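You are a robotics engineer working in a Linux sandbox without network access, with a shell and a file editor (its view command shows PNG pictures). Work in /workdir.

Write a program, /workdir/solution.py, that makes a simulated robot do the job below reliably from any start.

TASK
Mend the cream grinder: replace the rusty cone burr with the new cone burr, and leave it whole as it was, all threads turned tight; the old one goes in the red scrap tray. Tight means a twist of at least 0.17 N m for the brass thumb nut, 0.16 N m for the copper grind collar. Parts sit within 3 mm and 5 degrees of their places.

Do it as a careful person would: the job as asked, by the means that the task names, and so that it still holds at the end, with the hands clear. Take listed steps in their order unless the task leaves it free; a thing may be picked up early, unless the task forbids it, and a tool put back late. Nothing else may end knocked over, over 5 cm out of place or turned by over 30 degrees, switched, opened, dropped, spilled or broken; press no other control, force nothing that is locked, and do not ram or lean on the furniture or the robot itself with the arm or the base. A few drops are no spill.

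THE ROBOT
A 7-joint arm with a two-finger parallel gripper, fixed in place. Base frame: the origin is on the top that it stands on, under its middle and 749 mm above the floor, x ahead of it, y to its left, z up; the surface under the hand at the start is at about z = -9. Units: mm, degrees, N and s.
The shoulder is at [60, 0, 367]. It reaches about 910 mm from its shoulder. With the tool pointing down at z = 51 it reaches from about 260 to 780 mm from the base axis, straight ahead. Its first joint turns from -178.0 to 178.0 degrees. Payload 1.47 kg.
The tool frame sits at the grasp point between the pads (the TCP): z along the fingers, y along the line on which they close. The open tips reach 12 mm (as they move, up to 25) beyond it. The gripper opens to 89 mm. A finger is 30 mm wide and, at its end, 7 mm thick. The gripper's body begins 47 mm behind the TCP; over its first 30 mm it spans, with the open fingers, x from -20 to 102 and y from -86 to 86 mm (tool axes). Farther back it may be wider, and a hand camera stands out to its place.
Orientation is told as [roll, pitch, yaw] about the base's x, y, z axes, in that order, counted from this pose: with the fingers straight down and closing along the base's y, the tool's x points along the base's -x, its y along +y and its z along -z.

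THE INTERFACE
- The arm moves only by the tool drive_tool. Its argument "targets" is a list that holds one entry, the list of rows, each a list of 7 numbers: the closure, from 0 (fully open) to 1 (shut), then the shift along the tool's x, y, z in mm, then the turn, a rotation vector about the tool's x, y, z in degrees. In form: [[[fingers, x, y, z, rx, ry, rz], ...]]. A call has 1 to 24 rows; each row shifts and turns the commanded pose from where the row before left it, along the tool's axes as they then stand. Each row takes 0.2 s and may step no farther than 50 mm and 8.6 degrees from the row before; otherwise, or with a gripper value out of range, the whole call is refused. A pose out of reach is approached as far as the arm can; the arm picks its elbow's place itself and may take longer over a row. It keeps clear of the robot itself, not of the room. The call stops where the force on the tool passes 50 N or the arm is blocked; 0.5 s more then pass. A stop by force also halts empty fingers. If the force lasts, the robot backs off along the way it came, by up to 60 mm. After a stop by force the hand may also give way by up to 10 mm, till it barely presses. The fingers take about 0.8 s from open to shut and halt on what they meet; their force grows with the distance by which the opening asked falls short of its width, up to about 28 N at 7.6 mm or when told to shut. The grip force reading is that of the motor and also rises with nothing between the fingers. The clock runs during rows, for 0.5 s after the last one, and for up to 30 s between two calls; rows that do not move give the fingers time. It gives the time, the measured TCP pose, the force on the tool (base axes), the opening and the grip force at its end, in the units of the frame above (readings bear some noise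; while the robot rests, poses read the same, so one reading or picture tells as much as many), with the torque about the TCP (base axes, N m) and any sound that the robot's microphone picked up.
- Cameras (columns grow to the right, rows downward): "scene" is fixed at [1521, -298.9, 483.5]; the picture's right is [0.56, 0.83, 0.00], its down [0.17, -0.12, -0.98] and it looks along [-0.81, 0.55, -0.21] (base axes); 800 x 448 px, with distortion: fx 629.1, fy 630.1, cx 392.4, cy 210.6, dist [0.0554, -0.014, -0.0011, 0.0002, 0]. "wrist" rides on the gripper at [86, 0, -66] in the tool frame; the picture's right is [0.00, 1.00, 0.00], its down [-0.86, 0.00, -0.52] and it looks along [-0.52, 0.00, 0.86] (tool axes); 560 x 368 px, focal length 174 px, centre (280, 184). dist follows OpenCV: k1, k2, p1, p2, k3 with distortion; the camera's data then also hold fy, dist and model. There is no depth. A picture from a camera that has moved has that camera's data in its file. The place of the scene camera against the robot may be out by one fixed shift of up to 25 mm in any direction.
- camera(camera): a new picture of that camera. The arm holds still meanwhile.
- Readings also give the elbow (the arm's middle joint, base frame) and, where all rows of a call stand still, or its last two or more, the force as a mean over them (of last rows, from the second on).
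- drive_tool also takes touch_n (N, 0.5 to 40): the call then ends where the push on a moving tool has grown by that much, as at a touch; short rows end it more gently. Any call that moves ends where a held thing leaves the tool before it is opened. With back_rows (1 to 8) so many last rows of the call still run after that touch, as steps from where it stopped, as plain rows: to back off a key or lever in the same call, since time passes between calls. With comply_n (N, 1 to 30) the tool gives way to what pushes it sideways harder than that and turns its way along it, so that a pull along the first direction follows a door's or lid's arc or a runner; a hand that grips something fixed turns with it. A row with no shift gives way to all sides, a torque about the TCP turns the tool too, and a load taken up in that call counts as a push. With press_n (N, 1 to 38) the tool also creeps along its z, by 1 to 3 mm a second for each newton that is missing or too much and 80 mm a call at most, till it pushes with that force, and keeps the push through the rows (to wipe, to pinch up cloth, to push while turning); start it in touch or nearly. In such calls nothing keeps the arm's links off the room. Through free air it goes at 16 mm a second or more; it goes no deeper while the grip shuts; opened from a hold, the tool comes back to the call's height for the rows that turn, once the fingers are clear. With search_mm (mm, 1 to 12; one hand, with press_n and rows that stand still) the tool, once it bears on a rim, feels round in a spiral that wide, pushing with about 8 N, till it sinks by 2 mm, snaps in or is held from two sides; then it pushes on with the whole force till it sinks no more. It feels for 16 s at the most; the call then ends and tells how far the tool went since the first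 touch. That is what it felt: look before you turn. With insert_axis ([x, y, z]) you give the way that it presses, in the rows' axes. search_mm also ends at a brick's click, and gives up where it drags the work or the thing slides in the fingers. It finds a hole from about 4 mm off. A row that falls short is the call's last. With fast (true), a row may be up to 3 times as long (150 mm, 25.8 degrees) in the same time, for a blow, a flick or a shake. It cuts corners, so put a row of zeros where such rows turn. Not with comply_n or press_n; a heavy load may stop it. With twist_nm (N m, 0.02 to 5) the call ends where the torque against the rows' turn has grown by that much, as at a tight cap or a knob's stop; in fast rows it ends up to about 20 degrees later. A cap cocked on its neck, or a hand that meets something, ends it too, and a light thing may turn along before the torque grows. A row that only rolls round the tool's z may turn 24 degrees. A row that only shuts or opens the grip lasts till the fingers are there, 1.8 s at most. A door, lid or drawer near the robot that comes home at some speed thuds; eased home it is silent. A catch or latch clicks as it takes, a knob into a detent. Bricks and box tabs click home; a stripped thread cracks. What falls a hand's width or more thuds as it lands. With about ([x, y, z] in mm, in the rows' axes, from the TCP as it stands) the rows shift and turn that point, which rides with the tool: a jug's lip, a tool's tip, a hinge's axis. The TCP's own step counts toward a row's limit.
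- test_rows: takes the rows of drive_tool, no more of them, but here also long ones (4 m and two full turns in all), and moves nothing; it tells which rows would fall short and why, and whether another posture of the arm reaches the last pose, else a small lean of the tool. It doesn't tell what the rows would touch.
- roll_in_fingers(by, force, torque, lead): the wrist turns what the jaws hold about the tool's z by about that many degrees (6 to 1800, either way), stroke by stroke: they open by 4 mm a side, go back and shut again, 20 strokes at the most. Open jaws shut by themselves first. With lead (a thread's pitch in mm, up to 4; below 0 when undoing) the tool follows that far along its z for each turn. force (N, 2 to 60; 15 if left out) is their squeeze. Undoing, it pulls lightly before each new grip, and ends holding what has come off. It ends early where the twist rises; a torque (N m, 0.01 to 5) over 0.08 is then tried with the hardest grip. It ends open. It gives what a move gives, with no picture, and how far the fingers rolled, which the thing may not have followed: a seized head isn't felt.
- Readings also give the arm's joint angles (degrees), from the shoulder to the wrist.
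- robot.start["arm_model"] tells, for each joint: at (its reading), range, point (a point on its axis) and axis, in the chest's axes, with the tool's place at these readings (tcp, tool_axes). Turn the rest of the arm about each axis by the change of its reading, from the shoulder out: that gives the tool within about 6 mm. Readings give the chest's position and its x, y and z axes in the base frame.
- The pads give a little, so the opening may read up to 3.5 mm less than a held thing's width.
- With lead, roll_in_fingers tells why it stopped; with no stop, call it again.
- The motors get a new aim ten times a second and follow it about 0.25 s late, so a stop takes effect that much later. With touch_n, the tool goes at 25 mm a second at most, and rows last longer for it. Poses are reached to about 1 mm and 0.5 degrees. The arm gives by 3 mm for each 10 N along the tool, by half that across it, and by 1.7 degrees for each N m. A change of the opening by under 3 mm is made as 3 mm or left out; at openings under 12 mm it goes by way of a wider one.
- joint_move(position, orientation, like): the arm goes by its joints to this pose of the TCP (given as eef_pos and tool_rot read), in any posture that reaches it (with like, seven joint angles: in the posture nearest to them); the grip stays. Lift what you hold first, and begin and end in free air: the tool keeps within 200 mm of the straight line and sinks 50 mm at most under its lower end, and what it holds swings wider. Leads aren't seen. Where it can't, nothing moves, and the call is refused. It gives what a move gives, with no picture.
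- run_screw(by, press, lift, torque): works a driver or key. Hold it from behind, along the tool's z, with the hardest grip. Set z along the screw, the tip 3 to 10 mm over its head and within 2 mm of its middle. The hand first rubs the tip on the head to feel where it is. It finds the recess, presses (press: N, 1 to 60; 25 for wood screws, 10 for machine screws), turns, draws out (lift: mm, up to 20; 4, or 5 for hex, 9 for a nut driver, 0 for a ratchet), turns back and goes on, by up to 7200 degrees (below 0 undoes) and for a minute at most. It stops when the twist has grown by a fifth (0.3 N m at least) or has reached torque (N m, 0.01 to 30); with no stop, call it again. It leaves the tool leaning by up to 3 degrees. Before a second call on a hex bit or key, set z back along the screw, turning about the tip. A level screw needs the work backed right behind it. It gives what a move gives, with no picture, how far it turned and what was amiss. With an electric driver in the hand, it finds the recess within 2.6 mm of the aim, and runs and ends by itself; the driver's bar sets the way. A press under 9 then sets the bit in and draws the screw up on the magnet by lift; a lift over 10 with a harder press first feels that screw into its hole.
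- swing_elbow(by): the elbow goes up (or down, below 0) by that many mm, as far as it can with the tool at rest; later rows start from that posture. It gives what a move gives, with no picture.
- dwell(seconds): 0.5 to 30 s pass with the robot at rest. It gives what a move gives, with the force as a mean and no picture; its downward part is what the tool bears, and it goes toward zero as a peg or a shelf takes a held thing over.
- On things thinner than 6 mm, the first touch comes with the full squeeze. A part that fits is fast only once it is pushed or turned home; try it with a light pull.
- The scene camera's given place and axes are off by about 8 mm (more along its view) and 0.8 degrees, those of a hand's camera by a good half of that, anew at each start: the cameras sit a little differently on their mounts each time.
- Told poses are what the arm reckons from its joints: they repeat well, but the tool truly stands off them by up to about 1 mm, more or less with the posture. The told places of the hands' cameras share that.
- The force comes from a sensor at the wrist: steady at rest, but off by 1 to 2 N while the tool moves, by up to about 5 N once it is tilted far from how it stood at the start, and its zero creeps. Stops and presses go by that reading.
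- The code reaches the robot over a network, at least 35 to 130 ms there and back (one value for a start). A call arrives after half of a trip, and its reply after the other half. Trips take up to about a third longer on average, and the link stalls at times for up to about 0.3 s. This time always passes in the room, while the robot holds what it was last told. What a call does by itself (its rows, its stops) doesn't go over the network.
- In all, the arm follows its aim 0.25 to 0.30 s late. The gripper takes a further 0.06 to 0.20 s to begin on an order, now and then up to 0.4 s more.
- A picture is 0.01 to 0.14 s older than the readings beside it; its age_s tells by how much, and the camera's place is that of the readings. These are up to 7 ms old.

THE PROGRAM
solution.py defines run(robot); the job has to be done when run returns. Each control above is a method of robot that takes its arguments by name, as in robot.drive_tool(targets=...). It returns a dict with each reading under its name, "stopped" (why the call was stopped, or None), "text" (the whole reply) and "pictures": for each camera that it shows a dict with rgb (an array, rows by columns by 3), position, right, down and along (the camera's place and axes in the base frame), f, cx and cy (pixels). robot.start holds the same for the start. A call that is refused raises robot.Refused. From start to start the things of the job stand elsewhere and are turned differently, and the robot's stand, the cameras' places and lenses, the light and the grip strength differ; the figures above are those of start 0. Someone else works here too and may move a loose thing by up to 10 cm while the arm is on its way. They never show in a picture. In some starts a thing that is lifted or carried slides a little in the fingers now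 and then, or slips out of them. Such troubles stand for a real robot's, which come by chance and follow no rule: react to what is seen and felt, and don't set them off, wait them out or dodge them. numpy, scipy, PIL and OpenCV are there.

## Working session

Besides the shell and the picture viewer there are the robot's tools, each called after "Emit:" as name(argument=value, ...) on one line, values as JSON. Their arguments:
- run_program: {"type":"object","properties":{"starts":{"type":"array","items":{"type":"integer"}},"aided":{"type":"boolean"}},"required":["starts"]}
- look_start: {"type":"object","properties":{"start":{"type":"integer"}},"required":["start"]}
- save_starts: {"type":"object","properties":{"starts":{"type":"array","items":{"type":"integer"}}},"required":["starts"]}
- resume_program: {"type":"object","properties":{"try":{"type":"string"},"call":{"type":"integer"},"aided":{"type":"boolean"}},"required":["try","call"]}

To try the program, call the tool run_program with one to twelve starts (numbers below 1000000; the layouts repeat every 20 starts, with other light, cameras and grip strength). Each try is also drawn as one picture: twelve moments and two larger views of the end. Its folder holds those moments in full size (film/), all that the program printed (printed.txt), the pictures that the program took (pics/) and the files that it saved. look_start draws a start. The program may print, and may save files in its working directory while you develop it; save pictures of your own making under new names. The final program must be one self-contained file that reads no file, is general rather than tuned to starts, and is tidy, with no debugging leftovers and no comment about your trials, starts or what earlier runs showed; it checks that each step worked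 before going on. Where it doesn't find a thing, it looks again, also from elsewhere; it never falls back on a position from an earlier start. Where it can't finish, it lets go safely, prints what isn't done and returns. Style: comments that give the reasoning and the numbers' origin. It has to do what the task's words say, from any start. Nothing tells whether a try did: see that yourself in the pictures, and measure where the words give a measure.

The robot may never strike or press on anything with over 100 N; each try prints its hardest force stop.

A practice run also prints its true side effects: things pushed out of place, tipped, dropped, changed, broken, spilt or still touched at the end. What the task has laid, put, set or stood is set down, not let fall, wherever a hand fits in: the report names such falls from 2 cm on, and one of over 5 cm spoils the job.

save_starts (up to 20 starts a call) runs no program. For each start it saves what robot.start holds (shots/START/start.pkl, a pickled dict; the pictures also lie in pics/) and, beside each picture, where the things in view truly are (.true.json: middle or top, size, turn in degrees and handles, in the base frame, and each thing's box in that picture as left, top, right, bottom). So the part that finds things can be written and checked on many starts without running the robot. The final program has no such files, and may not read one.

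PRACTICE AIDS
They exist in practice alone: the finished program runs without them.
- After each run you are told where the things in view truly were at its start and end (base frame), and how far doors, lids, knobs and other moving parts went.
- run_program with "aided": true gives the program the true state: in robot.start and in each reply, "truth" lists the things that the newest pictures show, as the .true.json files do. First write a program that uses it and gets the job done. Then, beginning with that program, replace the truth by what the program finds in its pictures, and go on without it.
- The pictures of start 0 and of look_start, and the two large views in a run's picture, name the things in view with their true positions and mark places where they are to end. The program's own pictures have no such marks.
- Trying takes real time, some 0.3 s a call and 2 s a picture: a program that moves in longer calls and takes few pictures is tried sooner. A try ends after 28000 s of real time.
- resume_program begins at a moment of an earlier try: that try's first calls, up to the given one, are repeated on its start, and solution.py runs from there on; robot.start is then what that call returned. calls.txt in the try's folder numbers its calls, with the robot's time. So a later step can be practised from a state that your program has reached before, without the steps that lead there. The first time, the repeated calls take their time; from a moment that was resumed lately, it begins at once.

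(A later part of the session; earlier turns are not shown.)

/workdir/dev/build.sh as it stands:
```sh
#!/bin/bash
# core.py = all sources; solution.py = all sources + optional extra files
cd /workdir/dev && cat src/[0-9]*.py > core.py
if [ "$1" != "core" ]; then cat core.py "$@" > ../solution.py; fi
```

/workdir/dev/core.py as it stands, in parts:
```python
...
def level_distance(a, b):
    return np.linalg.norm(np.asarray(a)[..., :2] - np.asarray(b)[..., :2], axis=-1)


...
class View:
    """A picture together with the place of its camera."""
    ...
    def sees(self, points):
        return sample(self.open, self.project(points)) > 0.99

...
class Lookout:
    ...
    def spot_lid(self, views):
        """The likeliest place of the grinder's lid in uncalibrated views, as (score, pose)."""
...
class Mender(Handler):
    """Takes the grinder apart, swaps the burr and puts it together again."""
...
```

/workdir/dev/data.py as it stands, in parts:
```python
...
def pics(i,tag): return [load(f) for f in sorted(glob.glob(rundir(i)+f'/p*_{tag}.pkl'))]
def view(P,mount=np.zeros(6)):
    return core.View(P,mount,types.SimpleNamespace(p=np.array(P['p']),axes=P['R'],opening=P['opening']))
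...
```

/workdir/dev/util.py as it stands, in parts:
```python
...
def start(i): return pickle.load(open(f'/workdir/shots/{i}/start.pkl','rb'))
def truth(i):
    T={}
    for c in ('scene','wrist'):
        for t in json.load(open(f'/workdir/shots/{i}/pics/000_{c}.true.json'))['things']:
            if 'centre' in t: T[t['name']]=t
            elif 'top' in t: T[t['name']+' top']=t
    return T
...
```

```bash
cd /workdir/dev; cat src/40_look.py src/50_handle.py
```

```text
# ---------------------------------------------------------------- looking and getting about

class Lookout:
    """Carries the hand camera about and keeps the picture of the bench up to date."""

    OVERHEAD = 395.0  # a height for the TCP that clears everything on the table

    def __init__(self, robot):
        self.robot, self.arm = robot, Arm(robot)
        self.mount = np.zeros(6)
        self.bench = None
        self.held, self.in_hand = None, None  # the part in the fingers and its pose in the tool's frame

    def look(self):
        return View(self.robot.camera(camera="wrist")["pictures"]["wrist"], self.mount, self.arm)

    def hull(self, opening):
        points = hand_points(opening)
        return points if self.held is None else np.vstack([points, self.held.shape.surface(self.in_hand)])

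    def planner(self, without=None):
        return Planner(self.arm, self.bench.heights(without))

    def check_hold(self):
        """If the fingers have lost their part, note where, and say so."""
        part = self.held
        if part and ("left the tool" in (self.arm.stopped or "") or self.arm.opening < part.width - part.give - 3):
            self.bench.loose[part] = self.in_hand.carried_by(self.arm.p, self.arm.axes)
            self.held = None
            raise Trouble(f"the {part.name} slipped out of the fingers")

    def travel(self, poses, opening=None, margin=8.0):
        """Go to the first of these poses that has a clear way. Its number, or None if there is none."""
        planner = self.planner()
        hull = self.hull(max(opening or 0, self.arm.opening))
        for number, (p, axes) in enumerate(poses):
            way = planner.allows(p, axes, hull, margin) and planner.route(p, axes, hull)
            if way:
                if opening is not None:
                    self.arm.set_opening(opening)
                arrived = self.arm.through(way, rest=1)
                self.check_hold()
                if not arrived:
                    raise Trouble("the arm was stopped on its way")
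                self.arm.settle()
                return number
        return None

    def look_at(self, point, distance, side):
        """A view of a point from about `distance` beyond the TCP, with the camera on that side of it."""
        choices = [(further + 1.5 * abs(lean) + 0.7 * abs(aside), further, aside, lean)
                   for further in (0, 30, 60, 100, 150) for aside in (0, -20, 20, -45, 45)
                   for lean in (0, 12, 24, 36, -12, -24) if abs(side + aside) <= 140]
        poses = []
        for _, further, aside, lean in sorted(choices):
            axes = hand(azimuth(point) + side + aside, outward_lean(point, lean))
            poses.append((point - axes @ [15, 0, distance + further], axes))
        went = self.travel(poses, None if self.held else FULL_OPENING, margin=15)
        return None if went is None else self.look()

    def look_round(self, point, distance):
        """Views of a point from three sides."""
        sides = np.array([-115, 0, 115]) * (1 if self.arm.wound > 0 else -1)
        return [view for view in (self.look_at(point, distance, side) for side in sides) if view]

    def spot_lid(self, views):
        """The likeliest place of the grinder's lid in uncalibrated views, as (score, pose)."""
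        grey = table_colour(views)
        spots = lattice(np.arange(-700, 820, 4), np.arange(-760, 760, 4), [LID.seat - 5])
        spots = spots[abs(level_distance(spots, SHOULDER) - 480) < 260]
        found = [(0.0, None)]
        for view in views:
            tan = view.sees(spots + 16 * UP) & (LID.colour.fits(view.colours(spots + 16 * UP), grey) > 0)
            found += search_part(LID, [view], grey, spots[tan])[:1]
        return max(found, key=lambda result: result[0])

    def turn_overhead(self, point):
        """Three views from high over a point, which between them show the whole table."""
        side = -120 if self.arm.q[6] > 0 else 120
        self.arm.swing_to(at_height(point, self.OVERHEAD), hand(azimuth(point) + side))
        views = [self.look()]
        for _ in range(2):
            self.arm.roll(side, rest=1)
            views.append(self.look())
        return views

    def find_grinder(self):
        """Get above the grinder. The rough pose of its lid, and the views from there."""
        score, lid = self.spot_lid([View(self.robot.start["pictures"]["wrist"], arm=self.arm)])
        vantages = [SHOULDER + 420 * compass(toward) for toward in (azimuth(self.arm.p), 20, -50, 90)]
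        for _ in range(8):
            if score < 0.45 and not vantages:
                break
            above = lid.foot if score >= 0.45 else vantages.pop(0)
            views = self.turn_overhead(above)
            score, lid = self.spot_lid(views)
            if score > 0.55 and level_distance(lid.foot, above) < 50:
                return calibrate(LID.shape, lid, 6.0, views)[1], views
        raise Trouble("the grinder is nowhere to be seen")

    def survey(self):
        """Find the grinder, calibrate the hand camera on its lid, and map the table."""
        arm = self.arm
        lid, views = self.find_grinder()
        # The camera tells heights only roughly, so the shut fingers feel for the lid's knob.
        knob = lid.at(LID.shape.height + tip_reach(0))
        arm.set_opening(0)
        arm.through([(at_height(knob, self.OVERHEAD), arm.aim_axes), (knob + 22 * UP, arm.aim_axes)], rest=5)
        if arm.move(knob - 25 * UP, pace=2, touch_n=2.5):
            raise Trouble("the grinder's lid is not where it was seen")
        lid = Pose.upright(at_height(lid.foot, arm.p[2] - tip_reach(0) - LID.shape.height))
        arm.move(arm.aim + 25 * UP)
        arm.set_opening(FULL_OPENING)
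        way_round = -np.sign(arm.wound)
        for side, offset in ((120, (0, 0, 60)), (40, (30, 35, 65)), (-40, (70, -20, 65)), (-120, (0, 0, 60))):
            axes = hand(azimuth(lid.foot) + side * way_round)
            arm.move(lid.foot - axes @ offset, axes, rest=4)
            views.append(self.look())
        self.mount, lid = calibrate(LID.shape, lid, 0.05, views)
        self.bench = Bench(views, lid.foot - LID.seat * UP)
        for toward in (0, 180, 90, -90):
            if len(self.bench.panels) < len(PANELS):
                self.bench.take_in(self.turn_overhead(self.within_reach(lid.foot + 220 * compass(self.bench.yaw + toward))))
        if "tray" not in self.bench.panels:
            raise Trouble("the scrap tray is nowhere to be seen")

    @staticmethod
    def within_reach(point):
        return SHOULDER + np.clip(level_distance(point, SHOULDER), 280, 580) * compass(azimuth(point))

    def fit_upright(self, shape, pose, view, radius):
        """The best upright pose within `radius` of the given one, and its score."""
        steps = np.arange(-radius, radius + 0.1, 1.0)
        shifts = lattice(steps, steps, [0])
        pose = Pose.upright(pose.foot + shifts[shape.agreement(pose, [view], shifts, blur=0.7).argmax()])
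        pose = shape.refine(pose, [view], [2 * EX, 2 * EY, 0.2 * UP], reaches=(1.5, 1.25))
        return pose, shape.agreement(pose, [view])[0]

    def sight_grinder(self, view):
        """Measure the grinder's axis afresh. False if the grinder is not as it should be."""
        pose, score = self.fit_upright(*self.bench.stack(), view, 5)
        if score > 0.25:
            self.bench.axis = at_height(pose.foot, self.bench.z)
        return score > 0.25

    def resting_places(self, part, views, near, radius):
        """Scored poses of the part, on whatever it may rest on about a point."""
        heights = self.bench.heights(without=part)
        steps = np.arange(-radius, radius + 0.1, 3.0)
        spots = at_height(near, 0) + lattice(steps, steps, [0])
        spots[:, 2] = heights.lookup(heights.widened(4), spots)
        lowest = heights.lookup(ndimage.minimum_filter(heights.top, 7), spots)
        # A part that leans has its lower end below the step that it leans on.
        leaning = np.column_stack([spots[:, :2], lowest])[abs(spots[:, 2] - lowest - 16) < 12]

        def promising(places):
            middles = places + part.shape.height / 2 * UP
            busy = [sample(view.busyness(part.shape.radius, near), view.project(middles)) + ~view.sees(middles)
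                    for view in views]
            return places[(np.min(busy, 0) > 0.07) & (np.min(busy, 0) < 1)]

        grey = self.bench.grey
        found = search_part(part, views, grey, promising(np.vstack([spots, leaning])), (0, *part.lying))
        found += [(0.88 * score, pose) for score, pose in search_part(part, views, grey, promising(leaning), (30, 60))]
        return sorted(found, key=lambda result: -result[0])

    def examine(self, part, near):
        """Look closely from three sides. The part's pose, or None if it is not there."""
        views = self.look_round(near, 55 + part.shape.radius)
        found = self.resting_places(part, views, near, 24) if len(views) > 1 else []
        return found[0][1] if found and found[0][0] > 0.3 else None

    def find(self, part, near):
        """Search for a part, first about where it last was and then further afield."""
        bench, tried = self.bench, []
        bench.loose.pop(part, None)
        places = [near] + [near + 230 * compass(toward) for toward in range(0, 360, 60)]
        for place in places:
            if bench.lookup(bench.table_top, *place[:2]) < 0.5:
                continue
            views = self.look_round(at_height(place, bench.z), 185)
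            for score, pose in self.resting_places(part, views, place, 150)[:6] if views else []:
                middle = pose.at(part.shape.height / 2)
                if score > 0.22 and all(np.linalg.norm(middle - other) > 20 for other in tried):
                    tried.append(middle)
                    bench.loose[part] = pose
                    pose = self.examine(part, middle)
                    if pose:
                        bench.loose[part] = pose
                        return
                    del bench.loose[part]
        raise Trouble(f"the {part.name} is nowhere to be seen")


# ---------------------------------------------------------------- picking up and setting down

SIDES = (0, 30, -30, 60, -60, 90, -90, 120, -120)  # headings to try, counted from straight outward


class Handler(Lookout):
    """Takes parts from above, sets them down, and stands up those that lie."""

    def lower(self, goal, careful, force=3.0):
        """Go straight down to `goal`, the last `careful` mm slowly. False if something is met first.

        Friction leaves the arm a little beside its aim, and by much the same amount all the
        way down, so the miss at the end of the first stretch is made good in the second.
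        """
        arm = self.arm
        if arm.aim[2] > goal[2] + careful + 1:
            if not arm.move(goal + careful * UP, pace=5, touch_n=force + 1):
                return False
        return arm.move(goal + at_height(arm.aim - arm.p, 0), pace=1.6, touch_n=force)

    def shut_on(self, part, pose, width=None):
        """Grip a part that stands at `pose`, and make sure that it is what the fingers met."""
        arm, width = self.arm, width or part.width
        in_hand = pose.seen_from(arm.p, arm.axes)
        arm.fingers(0)
        if not width - part.give <= arm.opening <= width + 4:
            self.let_go(min(width + 25, FULL_OPENING))
            raise Trouble(f"the fingers missed the {part.name}")
        # The pads centre the part between them and line it up with their faces.
        self.held, self.in_hand = part, Pose(in_hand.foot * [1, 0, 1], unit(in_hand.axis * [1, 0, 1]))

    def let_go(self, opening, rise=45.0):
        self.held = None
        self.arm.fingers(opening)
        self.arm.move(self.arm.aim + rise * UP, pace=20, rest=1)
        self.arm.settle()

    def lift_clear(self):
        """Draw the held part straight up until it is clear of what stood under and in it."""
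        arm, bench, part = self.arm, self.bench, self.held
        bench.loose.pop(part, None)
        if part in bench.fitted:
            bench.fitted.remove(part)
        planner = self.planner()
        pose = self.in_hand.carried_by(arm.p, arm.axes)
        depth = -planner.headroom(planner.roomy, np.vstack([part.shape.surface(pose), pose.foot]))
        arm.move(arm.aim + (np.clip(depth, 0, 45) + 25) * UP, pace=10)
        self.check_hold()
        arm.settle()

    def grip_point(self, part, pose):
        """Where the TCP is when the fingers hold an upright part from above."""
        return pose.foot + (part.tips + tip_reach(part.width - part.give / 2)) * UP

    def hover(self, part, pose, top, headings):
        """Go above a part with the fingers ready for it. False if it cannot be taken from above."""
        opening = min(part.width + 24, FULL_OPENING)
        grip = self.grip_point(part, pose)
        if part not in self.bench.fitted:
            planner = self.planner(without=part)
            hull = hand_points(opening) - [0, 0, 1]  # a millimetre's doubt about the part's height
            headings = [heading for heading in headings if planner.allows(grip, hand(heading), hull)]
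        above = at_height(grip, top + tip_reach(opening) + 12)
        return self.travel([(above, hand(heading)) for heading in headings], opening, margin=4) is not None

    def tab_bearing(self, view, pose):
        """The direction of the ring burr's red tabs, or None if neither shows."""
        angles = np.arange(0, 360, 0.5)
        outward = compass(angles) @ rot(swing(UP, pose.axis)).T
        points = pose.at(TAB_TOP) + np.array([23, 24, 25])[:, None, None] * outward
        red = (RED.fits(view.colours(points), self.bench.grey) * view.sees(points)).mean(0)
        red *= outward @ unit(at_height(view.eye - pose.foot, 0)) > -0.2  # the ring hides its far side
        # A tab spans about 14 degrees; anything red that is wider is in the background.
        merit = 2 * ndimage.uniform_filter1d(red, 28, mode="wrap") - 2 * ndimage.uniform_filter1d(red, 56, mode="wrap")
        if merit.max() < 0.3:
            return None
        offsets = wrap(angles - angles[merit.argmax()])
        return angles[merit.argmax()] + np.average(offsets, weights=red * (abs(offsets) < 14))

    def take_loose(self, part):
        """Take a part that lies about, from above and on its axis, wherever it has got to."""
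        bench = self.bench
        if part not in bench.loose:
            self.find(part, bench.axis)
        tabs = None
        for _ in range(8):
            self.make_handy(part)
            pose = bench.loose[part]
            headings = [azimuth(pose.foot) + side for side in SIDES]
            if tabs is not None:
                headings = [headings[0] + wrap(tabs - headings[0], 180) + side for side in (0, 180, 30, -30)]
            if not self.hover(part, pose, pose.foot[2] + part.shape.height, headings):
                self.shift(part)
                continue
            view = self.look()
            seen, score = self.fit_upright(part.shape, pose, view, 14)
            if score < 0.3:
                self.find(part, pose.foot)
                continue
            bench.loose[part] = seen
            if part is RING:
                tabs = self.tab_bearing(view, seen)
                heading = heading_and_lean(self.arm.axes)[0]
                if tabs is None or abs(wrap(tabs - heading, 180)) > 35:
                    tabs = heading + 90 if tabs is None else tabs
                    continue
            if level_distance(seen.foot, self.arm.p) < 5:
                return self.grip(part, Pose.upright(at_height(seen.foot, pose.foot[2])))
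        raise Trouble(f"the {part.name} cannot be got hold of")

    def grip(self, part, pose):
        """From right above an upright part, go down and grip it."""
        if not self.lower(self.grip_point(part, pose), 5, force=5):
            self.let_go(min(part.width + 30, FULL_OPENING))
            raise Trouble(f"the fingers met something on the way to the {part.name}")
        self.shut_on(part, pose)

    def placings(self, part, in_hand, spot, tilts=(0, 10, 20)):
        """Tool poses that set a held part on a spot with one of these tilts, as (cost, p, axes)."""
        heading, lean = heading_and_lean(rot(swing(hand(0) @ in_hand.axis, UP)) @ hand(0))
        surface, found = part.shape.surface(in_hand), []
        for side in range(-135, 136, 15):
            turn = rot(UP * (azimuth(spot) + side - heading))
            upright = turn @ hand(heading, lean)
            # Tilt the part so that the hand leans less, or, if it hardly does, so that it reaches further.
            about = -turn @ unit(lean) if np.linalg.norm(lean) > 15 else outward_lean(spot, 1)
            for tilt in tilts:
                axes = rot(about * tilt) @ upright
                leaning = angle_between(axes[:, 2], -UP)
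                if leaning < 62:
                    p = at_height(spot - axes @ in_hand.at(part.shape.height / 2), spot[2] - (surface @ axes[2]).min())
                    found.append((leaning + 1.3 * tilt + 0.05 * abs(side), p, axes))
        return sorted(found, key=lambda placing: placing[0])

    def set_down(self, p, axes):
        """Lower the held part until it stands, about where the TCP is at `p`, and let go."""
        arm, part = self.arm, self.held
        if self.travel([(p + rise * UP, axes) for rise in (28, 45)], margin=0) is None:
            raise OutOfReach(f"there is no clear way to set the {part.name} down")
        in_the_air = self.lower(p - 12 * UP, 17)
        self.check_hold()
        if in_the_air:
            raise Trouble(f"there is nothing to bear the {part.name}")
        pose = self.in_hand.carried_by(at_height(arm.p, p[2]), arm.axes)
        self.bench.loose[part] = pose if pose.tilt > 3 else Pose.upright(pose.foot)
        self.let_go(min(part.width + 34, FULL_OPENING), 35)

    def park(self):
        """Stand the held part on bare table near the grinder."""
        part, bench = self.held, self.bench
        planner, hull = self.planner(), hand_points(min(part.width + 34, FULL_OPENING))
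        for spot in bench.free_spots(part.shape.radius + 42):
            axes = hand(azimuth(spot))
            p = spot - axes @ self.in_hand.foot
            roomy = all(planner.allows(p + UP, hand(azimuth(spot) + side), hull, 0.1) for side in (0, 90, -90))
            if not roomy or bench.lookup(bench.bare, *spot[:2]) < 1:
                continue
            if self.travel([(p + 55 * UP - 60 * axes[:, 0], axes)]) is None:
                continue
            view = self.look()
            patch = spot + (part.shape.radius + 10) * lattice(*[np.linspace(-1, 1, 13)] * 2, [0])
            if TABLE_GREY.fits(view.colours(patch), bench.grey).mean() > 0.85:
                return self.set_down(p, axes)
            bench.bare &= level_distance(bench.cells, spot) > 70  # something has been put there
        raise OutOfReach(f"there is no room to put the {part.name}")

    def grasps(self, part, pose):
        """Ways to pinch a part across its axis however it lies, as (cost, p, axes, width)."""
        shape, frame, found = part.shape, pose.frame(), []
        widest = shape.corners[shape.corners[:, 0] > shape.radius - 0.1, 1].mean()
        for extra, height, width in ((0, part.tips + 5, part.width), (40, widest, 2 * shape.radius)):
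            tip = tip_reach(width)
            pad = lattice(np.linspace(-15, 15, 11), [width / 2 + 1], tip - np.arange(0, 40, 3))
            for around, slant in lattice(np.arange(0, 360, 10), np.arange(-180, 180, 7.5)):
                across = frame @ compass(around)
                if pose.tilt > 45:  # count from the level direction, so that it is among those tried
                    across = rot(pose.axis * around) @ unit(np.cross(UP, pose.axis + 1e-3 * EX))
                along = rot(across * slant) @ -pose.axis
                leaning = angle_between(along, -UP)
                if leaning > 56 or abs(across[2]) > 0.45:
                    continue
                axes = np.column_stack([np.cross(across, along), across, along])
                for off_middle, depth in ((0, 12), (0, 6), (9, 6), (-9, 6)):
                    p = pose.at(height) - axes @ [off_middle, 0, tip - depth]
                    if not shape.contains((p + pad @ axes.T - pose.foot) @ frame).any():
                        cost = extra + leaning + 60 * abs(across[2]) + abs(off_middle) - depth
                        found.append((cost, p, axes, width))
        return found

    def plan_shift(self, part):
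        """Pairs of a grasp and a placing on open table, best first: upright if that can be done."""
        pose, planner, plans = self.bench.loose[part], self.planner(without=part), []
        spots = np.vstack([self.bench.free_spots(room, part)[:1] for room in (150, 120, 90, 60)])[:2]
        grasps = sorted(self.grasps(part, pose),
                        key=lambda grasp: grasp[0] + 1.3 * max(angle_between(grasp[2][:, 2], -pose.axis) - 55, 0))
        for tilts in ((0, 10, 20), (min(part.lying[0], 100),)):
            for _, p, axes, width in grasps:
                hull, in_hand = np.vstack([hand_points(width + 18), hand_points(width)]), pose.seen_from(p, axes)
                slant = angle_between(in_hand.axis, -UP)
                if len(plans) >= 12 or slant - max(tilts) > 62 or not planner.allows(p, axes, hull):
                    continue
                placings = [placing for spot in spots for placing in self.placings(part, in_hand, spot, tilts)]
                placing = next((each[1:] for each in placings if planner.allows(*each[1:], hull, 2.5)), None)
                if placing:
                    plans.append((p, axes, width, placing))
        return plans

    def shift(self, part):
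        """Bring a part out onto open table, standing it up as far as one grip allows."""
        pose = self.bench.loose[part]
        for p, axes, width, placing in self.plan_shift(part):
            if self.travel([(p + (part.shape.radius + 15) * UP, axes)], width + 18, margin=0) is None:
                continue
            if not self.lower(p, 6) and self.arm.p[2] > p[2] + 3:
                self.let_go(width + 25)
                raise Trouble(f"the fingers met something on the way to the {part.name}")
            self.shut_on(part, pose, width)
            self.lift_clear()
            self.set_down(*placing)
            near = self.bench.loose[part].at(part.shape.height / 2)
            pose = self.examine(part, near)
            if pose is None:
                return self.find(part, near)
            self.bench.loose[part] = pose
            return None
        raise OutOfReach(f"the {part.name} cannot be reached")

    def make_handy(self, part):
        """See to it that a loose part stands upright where the hand can take it from above."""
        for _ in range(5):
            pose, planner = self.bench.loose[part], self.planner(without=part)
            grip, hull = self.grip_point(part, pose) + UP, hand_points(min(part.width + 24, FULL_OPENING))
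            if pose.tilt < 7 and abs(level_distance(grip, SHOULDER) - 455) < 205:
                if any(planner.allows(grip, hand(azimuth(grip) + side), hull) for side in SIDES):
                    return
            self.shift(part)
        raise Trouble(f"the {part.name} will not stand up")
```

```bash
cd /workdir/dev; cat src/60_job.py; cat trace.py x_extra.py t_plan.py
```

```text
# ---------------------------------------------------------------- the repair

WIND = 145.0  # how far the hand rolls to either side in a screwing stroke


class Mender(Handler):
    """Takes the grinder apart, swaps the burr and puts it together again."""

    def __init__(self, robot):
        super().__init__(robot)
        self.slots = None  # the direction of the neck's two slots, against the grinder's yaw

    def over_grinder(self, part, heading):
        """Go above the topmost part, and see that the grinder is where it was."""
        bench = self.bench
        if not self.hover(part, bench.seat(part), bench.stack_top(), [heading]):
            raise OutOfReach("the grinder cannot be reached")
        view = self.look()
        if not self.sight_grinder(view):
            raise Trouble("the grinder is not as it was left")
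        return view

    def slot_heading(self):
        outward = azimuth(self.bench.axis)
        return outward + wrap(self.bench.yaw + (self.slots or 0) - outward, 180)

    def regrip(self, part, wound):
        """Let go of a threaded part, roll the hand back to `wound` and grip it again."""
        arm = self.arm
        height = arm.p[2] - self.in_hand.foot[2]
        self.held = None
        arm.fingers(part.width + 12)
        arm.roll(wound - arm.wound)
        arm.settle()
        pose = Pose.upright(at_height(self.bench.axis, height))
        goal = self.grip_point(part, pose)
        if np.linalg.norm(goal - arm.aim) > 0.3:
            arm.move(goal)
        self.shut_on(part, pose)

    def comes_away(self):
        """A light pull, which tells a part that is loose from one that its thread holds."""
        free = self.arm.move(self.arm.aim + 5 * UP, pace=1, touch_n=4)
        self.check_hold()
        return free

    def unscrew(self, part):
        for _ in range(14):
            self.arm.roll(-WIND - self.arm.wound, part.pitch)
            if self.comes_away():
                return
            self.regrip(part, WIND)
        raise Trouble(f"the {part.name} does not come off")

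    def take(self, part):
        """End with the part in the fingers, held from above and clear of everything."""
        bench = self.bench
        if self.held is part:
            return
        if part in bench.fitted:
            heading = self.slot_heading() if part is RING else azimuth(bench.axis) - WIND * bool(part.pitch)
            view = self.over_grinder(part, heading)
            tabs = self.tab_bearing(view, bench.seat(part)) if part is RING else None
            if tabs is not None:
                self.slots = wrap(tabs - bench.yaw, 180)
            self.grip(part, bench.seat(part))
            if part.pitch:
                self.unscrew(part)
        else:
            self.take_loose(part)
        self.lift_clear()

    def fetch_spare(self, part):
        """Make sure of the new burr before anything is taken apart."""
        if part not in self.bench.loose:
            self.find(part, self.bench.panels.get("card", [self.bench.axis])[0])
        self.make_handy(part)

    def take_off(self, part):
        self.take(part)
        self.park()

    def scrap(self, part):
        """Stand the old burr in the middle of the tray."""
        bench = self.bench
        self.take(part)
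        view = self.look_at(bench.panels["tray"][0] - 70 * compass(azimuth(bench.panels["tray"][0])), 200, 0)
        if not (view and bench.find_panel("tray", [view])):
            raise Trouble("the scrap tray is not to be seen")
        planner, hull = self.planner(), hand_points(part.width + 34)
        for _, p, axes in self.placings(part, self.in_hand, bench.panels["tray"][0] + TRAY_FLOOR * UP):
            if planner.allows(p, axes, hull) and planner.allows(p + 45 * UP, axes, hull):
                return self.set_down(p, axes)
        raise OutOfReach("the scrap tray cannot be reached")

    def sight_held(self, view):
        """Measure how the part sits in the fingers now; it may have slid down them."""
        arm, shape = self.arm, self.held.shape
        pose = self.in_hand.carried_by(arm.p, arm.axes)
        across, closing, along = arm.axes.T
        shifts = lattice([-0.6, 0, 0.6], np.arange(-2, 22, 0.7)) @ [across, along]
        pose = Pose(pose.foot + shifts[shape.agreement(pose, [view], shifts, blur=0.7).argmax()], pose.axis)
        pose = shape.refine(pose, [view], [0.4 * across, 0.4 * closing, 2 * along], reaches=(1.5, 1.25))
        if shape.agreement(pose, [view])[0] > 0.3 and self.held is not BELLOWS:
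            self.in_hand = pose.seen_from(arm.p, arm.axes)

    def offer(self, part, heading):
        """Bring the held part over its seat. The TCP's place when the part is home."""
        arm, bench = self.arm, self.bench
        axes = hand(heading)
        above = at_height(bench.axis, bench.stack_top() + 25 + self.in_hand.foot[2])
        # Short of the axis, one picture shows both the seat and the part in the fingers.
        if self.travel([(above - (part.shape.radius + 25) * axes[:, 0], axes)], margin=0) is None:
            raise OutOfReach("the grinder cannot be reached")
        view = self.look()
        self.sight_held(view)
        if not self.sight_grinder(view):
            raise Trouble("the grinder is not as it was left")
        if part is RING:
            tabs = self.tab_bearing(view, self.in_hand.carried_by(arm.p, arm.axes))
            if tabs is not None:
                axes = hand(heading + wrap(self.slot_heading() - tabs, 180))
        home = bench.seat(part).foot - axes @ self.in_hand.foot
        arm.move(at_height(home, max(arm.aim[2], bench.stack_top() + 20 + self.in_hand.foot[2])), axes, pace=20)
        self.check_hold()
        return home

    def screw_on(self, part):
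        arm = self.arm
        for stroke in range(14):
            if stroke < 2:
                arm.move(arm.aim - 1.2 * UP)
            if not arm.roll(WIND - arm.wound, part.pitch, pace=12, twist_nm=0.08):
                break
            if stroke < 2 and self.comes_away():
                self.lower(arm.aim - 12 * UP, 12)
            self.regrip(part, -WIND)
        self.regrip(part, 0)
        for _ in range(20):
            arm.roll(3, part.pitch, rest=2)
            if arm.twist > 0.27:
                return
        raise Trouble(f"the {part.name} does not come tight")

    def fit(self, part):
        arm, bench = self.arm, self.bench
        self.take(part)
        heading = self.slot_heading() if part is RING else azimuth(bench.axis) + WIND * bool(part.pitch)
        home = self.offer(part, heading)
        entry = bench.stack_top() - bench.seat(part).foot[2]
        self.lower(home - 4 * UP, entry + 9)
        self.check_hold()
        proud = {NUT: 7, COLLAR: 6}.get(part, 0)
        if arm.p[2] > home[2] + proud + 1.5:
            arm.drive([np.zeros(6)] * 3, press_n=8, search_mm=3)
            self.lower(at_height(arm.aim, home[2] - 4), 99)
            self.check_hold()
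        if arm.p[2] > home[2] + proud + 2:
            self.lift_clear()
            raise Trouble(f"the {part.name} does not go into its place")
        if part.pitch:
            self.screw_on(part)
        bench.fitted.append(part)
        self.let_go(min(part.width + 24, FULL_OPENING), bench.stack_top() + 37 - arm.p[2])
        if not self.sight_grinder(self.look()):
            raise Trouble(f"the {part.name} does not sit right")

    def persist(self, step, part):
        """Do a step, and when it goes wrong, go at it again from how things then are."""
        for tries_left in reversed(range(3)):
            try:
                return step(part)
            except Trouble as trouble:
                if not tries_left:
                    raise
                print(f"Trying again: {trouble}.")

    def mend(self):
        self.survey()
        self.persist(self.fetch_spare, NEW)
        for part in (LID, BELLOWS, HOPPER, COLLAR, RING, NUT):
            self.persist(self.take_off, part)
        self.persist(self.scrap, RUSTY)
        for part in (NEW, NUT, RING, COLLAR, HOPPER, BELLOWS, LID):
            self.persist(self.fit, part)


def run(robot):
    mender = Mender(robot)
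    try:
        mender.mend()
        print("Done.")
    except (Trouble, robot.Refused) as trouble:
        print(f"Not done: {trouble}.")


# ======== development harness (not part of the final program) ========
import pickle as _pk, time as _time, inspect as _insp, functools as _ft, traceback as _tb
_L = open('log.txt', 'w'); _S = dict(depth=0, n=0, calls=0, truth={}, job=None)
def _f(x):
    if isinstance(x, Part): return x.name.split()[-1] if x not in (NEW, RUSTY, RING) else x.name.split()[0]
    if isinstance(x, Pose): return f'P({_f(x.foot)} t{x.tilt:.1f}@{bearing(x.axis):.0f})'
    if isinstance(x, View): return f"V{x.picture.get('n', 0)}"
    if isinstance(x, Shape): return 'S'
    if isinstance(x, np.ndarray):
        if x.shape == (3, 3): h, l = heading_and_lean(x); return f'H({h:.1f} l{l[0]:.1f},{l[1]:.1f})'
        return '[' + ' '.join(f'{v:.1f}' for v in x) + ']' if x.ndim == 1 and len(x) < 9 else f'A{x.shape}'
    if isinstance(x, (float, np.floating)): return f'{x:.2f}'
    if isinstance(x, (list, tuple)): return '(' + ', '.join(_f(v) for v in x[:4]) + (f' ..{len(x)}' if len(x) > 4 else '') + ')'
    if callable(x): return getattr(x, '__name__', 'fn')
    return str(x)
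def log(*a): print(' ' * _S['depth'] + ' '.join(_f(x) for x in a), file=_L, flush=True)
def _wrap(cls, name, quiet):
    fn = getattr(cls, name)
    @_ft.wraps(fn)
    def w(self, *a, **k):
        if isinstance(self, Lookout): _S['job'] = self
        if not quiet: log('>' + name, *a)
        _S['depth'] += 1; t = _time.process_time()
        try: r = fn(self, *a, **k)
        except Exception as e:
            _S['depth'] -= 1
            if not getattr(e, 'logged', 0): log('!!' + name, repr(e)); e.logged = 1
            raise
        _S['depth'] -= 1; t = _time.process_time() - t
        if name in ('sight_held', 'shut_on'): log('=' + name, self.in_hand, r)
        elif name == 'sight_grinder': log('=' + name, r, self.bench.axis, self.bench.yaw)
        elif name == 'survey': log('=survey', self.mount, self.bench.axis, self.bench.yaw, *[(k, *v) for k, v in self.bench.panels.items()])
        elif quiet: log('=' + name, *a[:quiet - 1], '->', r, f'{t:.0f}s' if t > 2 else '')
        return r
    setattr(cls, name, w)
for _c in (Lookout, Handler, Mender):
    for _n, _v in list(vars(_c).items()):
        if _insp.isfunction(_v) and _n not in ('__init__', 'look', 'hull', 'planner', 'check_hold', 'travel', 'grip_point', 'placings', 'grasps', 'slot_heading', 'look_at', 'look_round', 'persist', 'mend', 'hover', 'take', 'lower', 'let_go', 'lift_clear'):
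            _wrap(_c, _n, {'fit_upright': 3, 'resting_places': 2, 'spot_lid': 1, 'tab_bearing': 1, 'plan_shift': 1, 'sight_held': 1, 'sight_grinder': 1, 'shut_on': 1, 'comes_away': 1, 'sits_right': 2, 'seat_error': 2}.get(_n, 0))
_wrap(Bench, 'find_panel', 2)
class _Proxy:
    def __init__(s, r): s.r = r; s.start = r.start; s.Refused = r.Refused; s.note(r.start); _pk.dump(r.start, open('start.pkl', 'wb'))
    def note(s, o):
        for t in o.get('truth', []):
            if 'centre' in t: _S['truth'][t['name']] = t
    def __getattr__(s, name):
        def call(**k):
            o = getattr(s.r, name)(**k); s.note(o); _S['calls'] += 1; j = _S['job']
            if name == 'camera':
                P = o['pictures'][k['camera']]; _S['n'] += 1; P['n'] = _S['n']
                tag = [f.function for f in _insp.stack()[1:] if f.function not in ('w', 'look', 'call', 'look_at', 'look_round', '<listcomp>', '<genexpr>')][0]
                b = j.bench
                _pk.dump(dict(P, p=j.arm.p, R=j.arm.axes, opening=j.arm.opening, truth=dict(_S['truth']), mount=j.mount, held=j.held and j.held.name, in_hand=j.held and (j.in_hand.foot, j.in_hand.axis),
                              bench=b and dict(axis=b.axis, yaw=b.yaw, grey=b.grey, fitted=[x.name for x in b.fitted], loose={x.name: (v.foot, v.axis) for x, v in b.loose.items()}, panels=dict(b.panels))), open(f"p{_S['n']:03d}_{tag}.pkl", 'wb'))
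                log(f"#{_S['calls']} pic {_S['n']} {tag}")
            elif 'eef_pos' in o:
                R = Rotation.from_euler('xyz', o['tool_rot'], degrees=True).as_matrix() @ FINGERS_DOWN; rows = np.array(k.get('targets', [[[0] * 7]])[0], float)
                st = (o['stopped'] or '').replace('stopped in ', '').split(';')[0].replace('the force on the tool changed by as much as was asked', 'touch').replace('the torque grew by the amount asked', 'twist')
                extra = [l for l in o['text'].split('\n') if any(w in l for w in ('sound', 'hear', 'click', 'crack', 'thud', 'first touch', 'short'))]
                t = j and j.held and _S['truth'].get(j.held.name)
                log(f"#{_S['calls']} t{o['clock']:.0f} {len(rows)}r d{_f(rows[:, 1:4].sum(0))} rz{rows[:, 6].sum():.0f}", *[f'{a}={_f(v)}' for a, v in k.items() if a not in ('targets', 'like', 'position', 'orientation')], '|', np.array(o['eef_pos']), R,
                    'F', np.array(o.get('mean force', o['ft_force'])), f"T{o['torque'][2]:.2f} o{o['opening']:.1f}", st, *extra, f"true{t['centre']} tilt{t['tilt']}" if t else '')
            return o
        return call
_run = run
def run(robot):
    try: _run(_Proxy(robot))
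    except Exception: log(_tb.format_exc()); raise
def _extra(self):
    self.look_round(at_height(self.bench.axis, self.bench.stack_top() - 10), 60)
_park = Handler.park; _scrap = Mender.scrap
def _p(self): _park(self); _extra(self)
def _s(self, part): _scrap(self, part); _extra(self)
Handler.park = _p; Mender.scrap = _s
from core import *; from data import *; import util,time,sys
M=load('mounts.pkl')
def mk(i):
    Ps=pics(i,'high')+pics(i,'cal')[:4]; T=(pics(i,'cal')+pics(i,'burr'))[-1]['truth']; g=at_height(T['bellows']['centre'],T['cream grinder']['foot_top_z'][0])
    j=Mender(types.SimpleNamespace(start=util.start(i))); j.bench=Bench([view(P,M[i]) for P in Ps],g); put(j,g+330*UP,hand(azimuth(g))); return j,T
def put(j,p,R): a=j.arm; a.p=a.aim=p; a.axes=a.aim_axes=R; a.q=a.chain.elbow_up(p,R)
if __name__=='__main__':
  ims=[]
  for i in map(int,sys.argv[1:]):
    j,T=mk(i); B=T['new cone burr']; t=np.radians(B['tilt']); t0=time.time(); H=j.bench.heights(); th=time.time()-t0
    c=((j.bench.axis[:2]+1200)/4).astype(int); ims.append(cv2.applyColorMap(np.sqrt(np.clip(H.top-j.bench.z,0,255)*255).astype(np.uint8)[c[1]-140:c[1]+140,c[0]-140:c[0]+140],cv2.COLORMAP_JET)[::-1,:,::-1])
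    for yaw in ([0] if B['tilt']==0 else range(0,360,90)):
        a=np.sin(t)*compass(yaw+azimuth(np.array(B['centre'])))+np.cos(t)*UP; j.bench.loose[NEW]=Pose(np.array(B['centre'])-15*a,a); t0=time.time(); pl=j.plan_shift(NEW); s='NO ROUTE'
        for k,(p,R,w,(p2,R2)) in enumerate(pl):
            put(j,j.bench.axis+330*UP,hand(azimuth(j.bench.axis))); P=j.planner(); hull=hand_points(89)
            if P.allows(p+30*UP,R,hull) and P.route(p+30*UP,R,hull):
                put(j,p+30*UP,R); r2=j.planner(NEW).route(p2+28*UP,R2,hand_points(20))
                s=f'#{k} w{w:.0f} lean {angle_between(R[:,2],-UP):.0f} side {wrap(heading_and_lean(R)[0]-azimuth(p)):.0f} ytilt {R[2,1]:.2f} put lean {angle_between(R2[:,2],-UP):.0f} resid {angle_between(R2@R.T@a,UP):.0f} route2 {bool(r2)}'; break
        print(i,B['tilt'],yaw,int(level_distance(B['centre'],SHOULDER)),len(pl),s,f'{time.time()-t0:.1f}s',f'{th:.2f}',flush=True)
  grid(ims,5,f'/workdir/v/h{sys.argv[1]}.png')
```

```bash
cd /workdir/dev; cat data.py util.py; cat t_st.py | head -40; ./build.sh trace.py x_extra.py
```

```text
import glob,pickle,types,numpy as np,cv2
from PIL import Image
import core
def rundir(i):
    return sorted(glob.glob(f'/workdir/runs/0[01][019]_start{i}'))[-1]
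def load(f): return pickle.load(open(f,'rb'))
def pics(i,tag): return [load(f) for f in sorted(glob.glob(rundir(i)+f'/p*_{tag}.pkl'))]
def view(P,mount=np.zeros(6)):
    return core.View(P,mount,types.SimpleNamespace(p=np.array(P['p']),axes=P['R'],opening=P['opening']))
def crop(v,c,half,zoom,pts=(),label='',mask=False):
    c=np.rint(v.project(np.array(c,float))).astype(int); im=v.rgb*(0.6+0.4*v.open[...,None]) if mask else v.rgb
    im=np.pad(im.astype(np.uint8),((400,400),(400,400),(0,0))); c=np.clip(c,-200,[760,560])
    im=im[c[1]+400-half:c[1]+400+half,c[0]+400-half:c[0]+400+half]
    im=cv2.resize(im,None,fx=zoom,fy=zoom,interpolation=cv2.INTER_CUBIC)
    for P,col in zip(pts,[(0,255,0),(255,0,255),(0,128,255),(255,255,0)]):
        for u in (v.project(P)-c+half+0.5)*zoom-0.5: cv2.circle(im,tuple(np.rint(u).astype(int).tolist()),0 if zoom<5 else 1,col,-1)
    if label: cv2.putText(im,label,(3,14),0,0.45,(0,0,0),3); cv2.putText(im,label,(3,14),0,0.45,(255,255,0),1)
    return im
def grid(ims,c,out='/workdir/v/s.png'):
    ims=list(ims)
    while len(ims)%c: ims.append(ims[0]*0)
    Image.fromarray(np.vstack([np.hstack(ims[i:i+c]) for i in range(0,len(ims),c)])).save(out)
np.set_printoptions(precision=2,suppress=True,linewidth=200)
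import numpy as np, cv2, pickle, json
from PIL import Image
def proj(P,X):
    d=np.asarray(X,float)-P['position']; z=d@P['along']; x=d@P['right']/z; y=d@P['down']/z
    if 'dist' in P:
        k1,k2,p1,p2,k3=P['dist']; r=x*x+y*y; g=1+k1*r+k2*r*r+k3*r**3
        x,y=x*g+2*p1*x*y+p2*(r+2*x*x), y*g+p1*(r+2*y*y)+2*p2*x*y
        z=np.where(r>1.5,-1,z)
    u=np.stack([P['cx']+P['f']*x,P['cy']+P.get('fy',P['f'])*y],-1)
    u[z<=0]=-1e4
    return u
def ortho(P,z,c,half,res):
    n=int(2*half/res); g=(np.arange(n)-n/2+.5)*res
    X=np.stack(np.broadcast_arrays(c[0]+g[None,:],c[1]-g[:,None],z),-1)
    u=proj(P,X).astype(np.float32)-0.5
    return cv2.remap(P['rgb'],u[...,0],u[...,1],cv2.INTER_CUBIC)
def start(i): return pickle.load(open(f'/workdir/shots/{i}/start.pkl','rb'))
def truth(i):
    T={}
    for c in ('scene','wrist'):
        for t in json.load(open(f'/workdir/shots/{i}/pics/000_{c}.true.json'))['things']:
            if 'centre' in t: T[t['name']]=t
            elif 'top' in t: T[t['name']+' top']=t
    return T
def grid(ims,c,out='/workdir/v/s.png'):
    ims=list(ims)
    while len(ims)%c: ims.append(ims[0]*0)
    Image.fromarray(np.vstack([np.hstack(ims[i:i+c]) for i in range(0,len(ims),c)])).save(out)
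from core import *; from data import *; import util
M=load('mounts.pkl')
for i in list(range(24))+list(range(25,40)):
    s=util.start(i); T=util.truth(i); g=np.array(T['bellows lid']['centre']); a=types.SimpleNamespace(); Arm.read(a,s); v=View(s['pictures']['wrist'],arm=a)
    print(i,a.p.round(),int(level_distance(a.p,SHOULDER)),np.round(s['tool_rot']),a.q[[0,2,6]].round(),'lid',int(level_distance(g,a.p)),bool(v.sees(g)),end=' | ' if i%2==0 else '\n')
print()
C={}
for i in range(20):
    Ps=pics(i,'high'); T=pics(i,'cal')[-1]['truth']; g=np.array(T['bellows']['centre']); z0=T['cream grinder']['foot_top_z'][0]
    for P in Ps:
        v=view(P,M[i]); X=at_height(g,z0)+(compass(np.arange(0,360,5))*np.arange(150,300,15)[:,None,None]).reshape(-1,3); tc=np.median(v.colours(X)[v.sees(X)],0)
        C.setdefault('table',[]).append(tc)
        def add(k,c,r):
            X=c+compass(np.arange(0,360,15))*r; k_=v.sees(X)
            if k_.mean()>.9: C.setdefault(k,[]).append(np.median(v.colours(X),0)/tc)
        add('lid',at_height(g,z0+255),20); t=T['red scrap tray'] if 'red scrap tray' in T else None
        if t: add('tray',at_height(t['centre'],z0+4),30)
        if 'spare part card' in T: add('card',at_height(T['spare part card']['centre'],z0+12),20)
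        if 'grinder leaflet' in T: L=T['grinder leaflet']; add('leaf',at_height(L['centre'],z0+60)-65*compass(L['yaw']+90),30)
for k,c in C.items():
    c=np.array(c)
    if k=='table': print(k,c.min(0),c.max(0),(c/c[:,1:2]).min(0),(c/c[:,1:2]).max(0)); continue
    h=cv2.cvtColor(c[None].astype(np.float32),cv2.COLOR_RGB2HSV)[0]; h[:,0]=wrap(h[:,0]); print(k,len(c),'hsv',np.percentile(h,[0,10,50,90,100],axis=0).T.round(2).tolist())
```

```bash
cd /workdir/dev; cat > t_lid.py <<'E'
from core import *; from data import *; import util,time,sys
for i in map(int,sys.argv[1:]):
    s=util.start(i); T=util.truth(i); g=np.array(T['bellows lid']['centre']); j=Mender(types.SimpleNamespace(start=s)); v=View(s['pictures']['wrist'],arm=j.arm)
    t=time.time(); sc,p=j.spot_lid([v]); out=f"{i} start {sc:.2f} err {level_distance(p.foot,g) if p else -1:.0f} seen {bool(v.sees(g))} {time.time()-t:.0f}s"
    if i<20:
        t=time.time(); sc,p=j.spot_lid([view(P) for P in pics(i,'high')]); out+=f" | high {sc:.2f} err {level_distance(p.foot,g):.0f} {time.time()-t:.0f}s"
    print(out,flush=True)
E
python3 t_lid.py $(seq 0 2 22) 26 28 30 32 34 36 38 > /tmp/a.txt & python3 t_lid.py $(seq 1 2 39) > /tmp/b.txt; wait; cat /tmp/a.txt /tmp/b.txt | sort -n
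```

```text
0 start 0.52 err 7 seen True 1s | high 0.74 err 4 2s
1 start 0.60 err 8 seen True 1s | high 0.75 err 5 2s
2 start 0.72 err 8 seen True 1s | high 0.77 err 8 2s
3 start 0.61 err 1 seen True 1s | high 0.76 err 1 2s
4 start 0.43 err 4 seen True 1s | high 0.72 err 8 2s
5 start 0.59 err 3 seen True 1s | high 0.72 err 6 2s
6 start 0.65 err 3 seen True 1s | high 0.72 err 3 2s
7 start 0.49 err 12 seen True 1s | high 0.69 err 5 2s
8 start 0.50 err 2 seen True 1s | high 0.75 err 2 2s
9 start 0.38 err 6 seen False 1s | high 0.75 err 3 2s
10 start 0.51 err 4 seen True 1s | high 0.73 err 2 2s
11 start 0.47 err 4 seen True 1s | high 0.74 err 5 2s
12 start 0.51 err 11 seen True 1s | high 0.77 err 3 2s
13 start 0.54 err 17 seen True 1s | high 0.71 err 2 2s
14 start 0.72 err 11 seen True 1s | high 0.78 err 8 2s
15 start 0.63 err 9 seen True 1s | high 0.72 err 8 2s
16 start 0.28 err 842 seen False 1s | high 0.75 err 6 2s
17 start 0.43 err 2 seen True 1s | high 0.75 err 1 2s
18 start 0.67 err 7 seen True 1s | high 0.74 err 4 2s
19 start 0.58 err 14 seen True 1s | high 0.68 err 3 2s
20 start 0.51 err 5 seen True 1s
21 start 0.37 err 13 seen True 1s
22 start 0.66 err 2 seen True 1s
23 start 0.38 err 7 seen True 1s
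25 start 0.60 err 3 seen True 1s
26 start 0.61 err 1 seen True 1s
27 start 0.50 err 8 seen True 1s
28 start 0.45 err 5 seen False 1s
29 start 0.25 err 144 seen False 1s
30 start 0.49 err 4 seen True 1s
31 start 0.35 err 191 seen False 1s
32 start 0.64 err 11 seen True 1s
33 start 0.71 err 7 seen True 1s
34 start 0.58 err 3 seen True 1s
35 start 0.45 err 12 seen True 1s
36 start 0.53 err 10 seen True 1s
37 start 0.53 err 5 seen True 1s
38 start 0.50 err 11 seen True 1s
39 start 0.47 err 12 seen True 1s
```

```bash
cd /workdir/dev; sed -i 's/if score < 0.45 and not vantages/if score < 0.36 and not vantages/; s/lid.foot if score >= 0.45 else/lid.foot if score >= 0.36 else/' src/40_look.py; ./build.sh trace.py x_extra.py
```

```text
(no output)
```

Emit:
run_program(starts=[2,3,13,16], aided=true)

```text
start 2: the program ran to its end; ended at 64 s after 29 calls; force stops 0; side effects: none; picture: runs/012_start2/film.png
truly, at the start (base frame, mm): cream grinder middle [252.0, 375.0, 87.0], turned -37.0 degrees; new cone burr middle [372.0, 189.0, 23.0], turned 11.0 degrees; dosing hopper middle [264.0, 390.0, 187.0], turned -37.0 degrees; bellows middle [264.0, 390.0, 222.0], turned -37.0 degrees; bellows lid middle [264.0, 390.0, 251.0], turned -37.0 degrees; copper grind collar middle [264.0, 390.0, 156.0], turned -37.0 degrees; red scrap tray top [189.0, 692.0, 0.0], turned -55.0 degrees; spare part card middle [363.0, 220.0, 8.0], turned -74.0 degrees
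truly, at the end (base frame, mm): cream grinder middle [252.0, 375.0, 87.0], turned -37.0 degrees; new cone burr middle [372.0, 189.0, 23.0], turned 11.0 degrees; dosing hopper middle [264.0, 390.0, 187.0], turned -37.0 degrees; bellows middle [264.0, 390.0, 222.0], turned -37.0 degrees; bellows lid middle [264.0, 390.0, 251.0], turned -37.0 degrees; copper grind collar middle [264.0, 390.0, 156.0], turned -37.0 degrees; red scrap tray top [189.0, 692.0, 0.0], turned -55.0 degrees; spare part card middle [363.0, 220.0, 8.0], turned -74.0 degrees; grinder leaflet middle [592.0, 168.0, 129.0], turned -64.0 degrees; red t-shirt middle [559.0, 524.0, 18.0], its own corners (two of the hem, then the upper outer ends) [[514.0, 491.0, -1.0], [561.0, 531.0, -2.0], [603.0, 470.0, -3.0], [493.0, 628.0, -2.0]], the middle of its top edge [596.0, 568.0, -2.0], 22% lying open
Trying again: the grinder cannot be reached.
Trying again: the grinder cannot be reached.
Not done: the grinder cannot be reached.

start 3: the program ran to its end; ended at 921 s after 462 calls; force stops 0; side effects: burr bellows is still touched; picture: runs/012_start3/film.png
truly, at the start (base frame, mm): cream grinder middle [392.0, 446.0, 84.0], turned 22.0 degrees; new cone burr middle [562.0, 369.0, 20.0], turned 63.0 degrees; dosing hopper middle [385.0, 464.0, 184.0], turned 22.0 degrees; bellows middle [385.0, 464.0, 220.0], turned 22.0 degrees; bellows lid middle [385.0, 464.0, 248.0], turned 22.0 degrees; copper grind collar middle [385.0, 464.0, 154.0], turned 22.0 degrees; red scrap tray top [158.0, 438.0, -3.0], turned 13.0 degrees
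truly, at the end (base frame, mm): cream grinder middle [392.0, 446.0, 84.0], turned 22.0 degrees; dosing hopper middle [384.0, 463.0, 184.0], turned 30.0 degrees; bellows middle [383.0, 461.0, 250.0], turned 24.0 degrees; bellows lid middle [387.0, 286.0, 8.0], turned 8.0 degrees; brass thumb nut middle [385.0, 464.0, 172.0], turned 168.0 degrees; copper grind collar middle [385.0, 464.0, 154.0], turned 98.0 degrees; rusty cone burr middle [159.0, 438.0, 12.0], turned 45.0 degrees; red scrap tray top [158.0, 438.0, -3.0], turned 13.0 degrees; red t-shirt middle [344.0, 668.0, 15.0], its own corners (two of the hem, then the upper outer ends) [[369.0, 618.0, -4.0], [338.0, 672.0, -5.0], [404.0, 703.0, -6.0], [230.0, 620.0, -5.0]], the middle of its top edge [307.0, 712.0, -5.0], 22% lying open; red scrap tray middle [158.0, 438.0, 6.0], turned 13.0 degrees; spare part card middle [611.0, 374.0, 5.0], turned -6.0 degrees; grinder leaflet middle [709.0, 583.0, 126.0], turned 5.0 degrees
Trying again: the brass thumb nut slipped out of the fingers.
Trying again: the copper grind collar does not go into its place.
Trying again: the bellows does not go into its place.
Trying again: the bellows does not go into its place.
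Not done: the bellows does not go into its place.

start 13: the program ran to its end; ended at 144 s after 60 calls; force stops 0; side effects: burr bellows is still touched; picture: runs/012_start13/film.png
truly, at the start (base frame, mm): cream grinder middle [168.0, 487.0, 87.0], turned -53.0 degrees; new cone burr middle [298.0, 311.0, 23.0], turned -125.0 degrees; dosing hopper middle [183.0, 498.0, 186.0], turned -53.0 degrees; bellows middle [183.0, 498.0, 222.0], turned -53.0 degrees; bellows lid middle [183.0, 498.0, 250.0], turned -53.0 degrees; copper grind collar middle [183.0, 498.0, 156.0], turned -53.0 degrees; red scrap tray top [7.0, 681.0, 0.0], turned -40.0 degrees
truly, at the end (base frame, mm): cream grinder middle [168.0, 487.0, 87.0], turned -53.0 degrees; new cone burr middle [298.0, 311.0, 23.0], turned -125.0 degrees; dosing hopper middle [183.0, 498.0, 186.0], turned -53.0 degrees; bellows middle [-31.0, 281.0, 70.0], turned -21.0 degrees; bellows lid middle [58.0, 375.0, 10.0], turned -39.0 degrees; copper grind collar middle [183.0, 498.0, 156.0], turned -53.0 degrees; red scrap tray top [7.0, 681.0, 0.0], turned -40.0 degrees; spare part card middle [298.0, 264.0, 8.0], turned -62.0 degrees; red scrap tray middle [7.0, 681.0, 8.0], turned -40.0 degrees
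Trying again: there is no clear way to set the bellows down.
Trying again: there is no clear way to set the bellows down.
Not done: there is no clear way to set the bellows down.

start 16: the program ran to its end; ended at 832 s after 425 calls; force stops 0; side effects: none; picture: runs/012_start16/film.png
truly, at the start (base frame, mm): cream grinder middle [213.0, 432.0, 87.0], turned -97.0 degrees; new cone burr middle [307.0, 267.0, 23.0], turned 39.0 degrees; dosing hopper middle [232.0, 430.0, 186.0], turned -97.0 degrees; bellows middle [232.0, 430.0, 222.0], turned -97.0 degrees; bellows lid middle [232.0, 430.0, 250.0], turned -97.0 degrees; copper grind collar middle [232.0, 430.0, 156.0], turned -97.0 degrees; red scrap tray top [179.0, 718.0, 0.0], turned -89.0 degrees; grinder leaflet middle [538.0, 157.0, 128.0], turned -69.0 degrees; spare part card middle [289.0, 249.0, 8.0], turned -72.0 degrees
truly, at the end (base frame, mm): cream grinder middle [213.0, 432.0, 87.0], turned -97.0 degrees; dosing hopper middle [231.0, 429.0, 186.0], turned -98.0 degrees; bellows middle [231.0, 429.0, 222.0], turned -100.0 degrees; bellows lid middle [231.0, 429.0, 250.0], turned -99.0 degrees; copper grind collar middle [232.0, 430.0, 156.0], turned -15.0 degrees; rusty cone burr middle [178.0, 723.0, 15.0], turned -78.0 degrees; red scrap tray top [179.0, 718.0, 0.0], turned -89.0 degrees; spare part card middle [289.0, 249.0, 8.0], turned -72.0 degrees; red scrap tray middle [179.0, 718.0, 8.0], turned -89.0 degrees; red t-shirt middle [532.0, 509.0, 17.0], its own corners (two of the hem, then the upper outer ends) [[485.0, 481.0, -1.0], [536.0, 516.0, -3.0], [571.0, 451.0, -3.0], [477.0, 619.0, -3.0]], the middle of its top edge [574.0, 549.0,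 -3.0], 22% lying open
truly, parts that move: brown cake box lid turns from 90 (shut) to 0 (open) degrees: 0 at the start, 0 to 0 on the way, 0 at the end; brown cake box lid flap turns from 90 (shut) to 0 (open) degrees: 0 at the start, 0 to 0 on the way, 0 at the end; brown cake box right lid wing turns from 90 (shut) to 0 (open) degrees: 0 at the start, 0 to 0 on the way, 0 at the end
Done.
```

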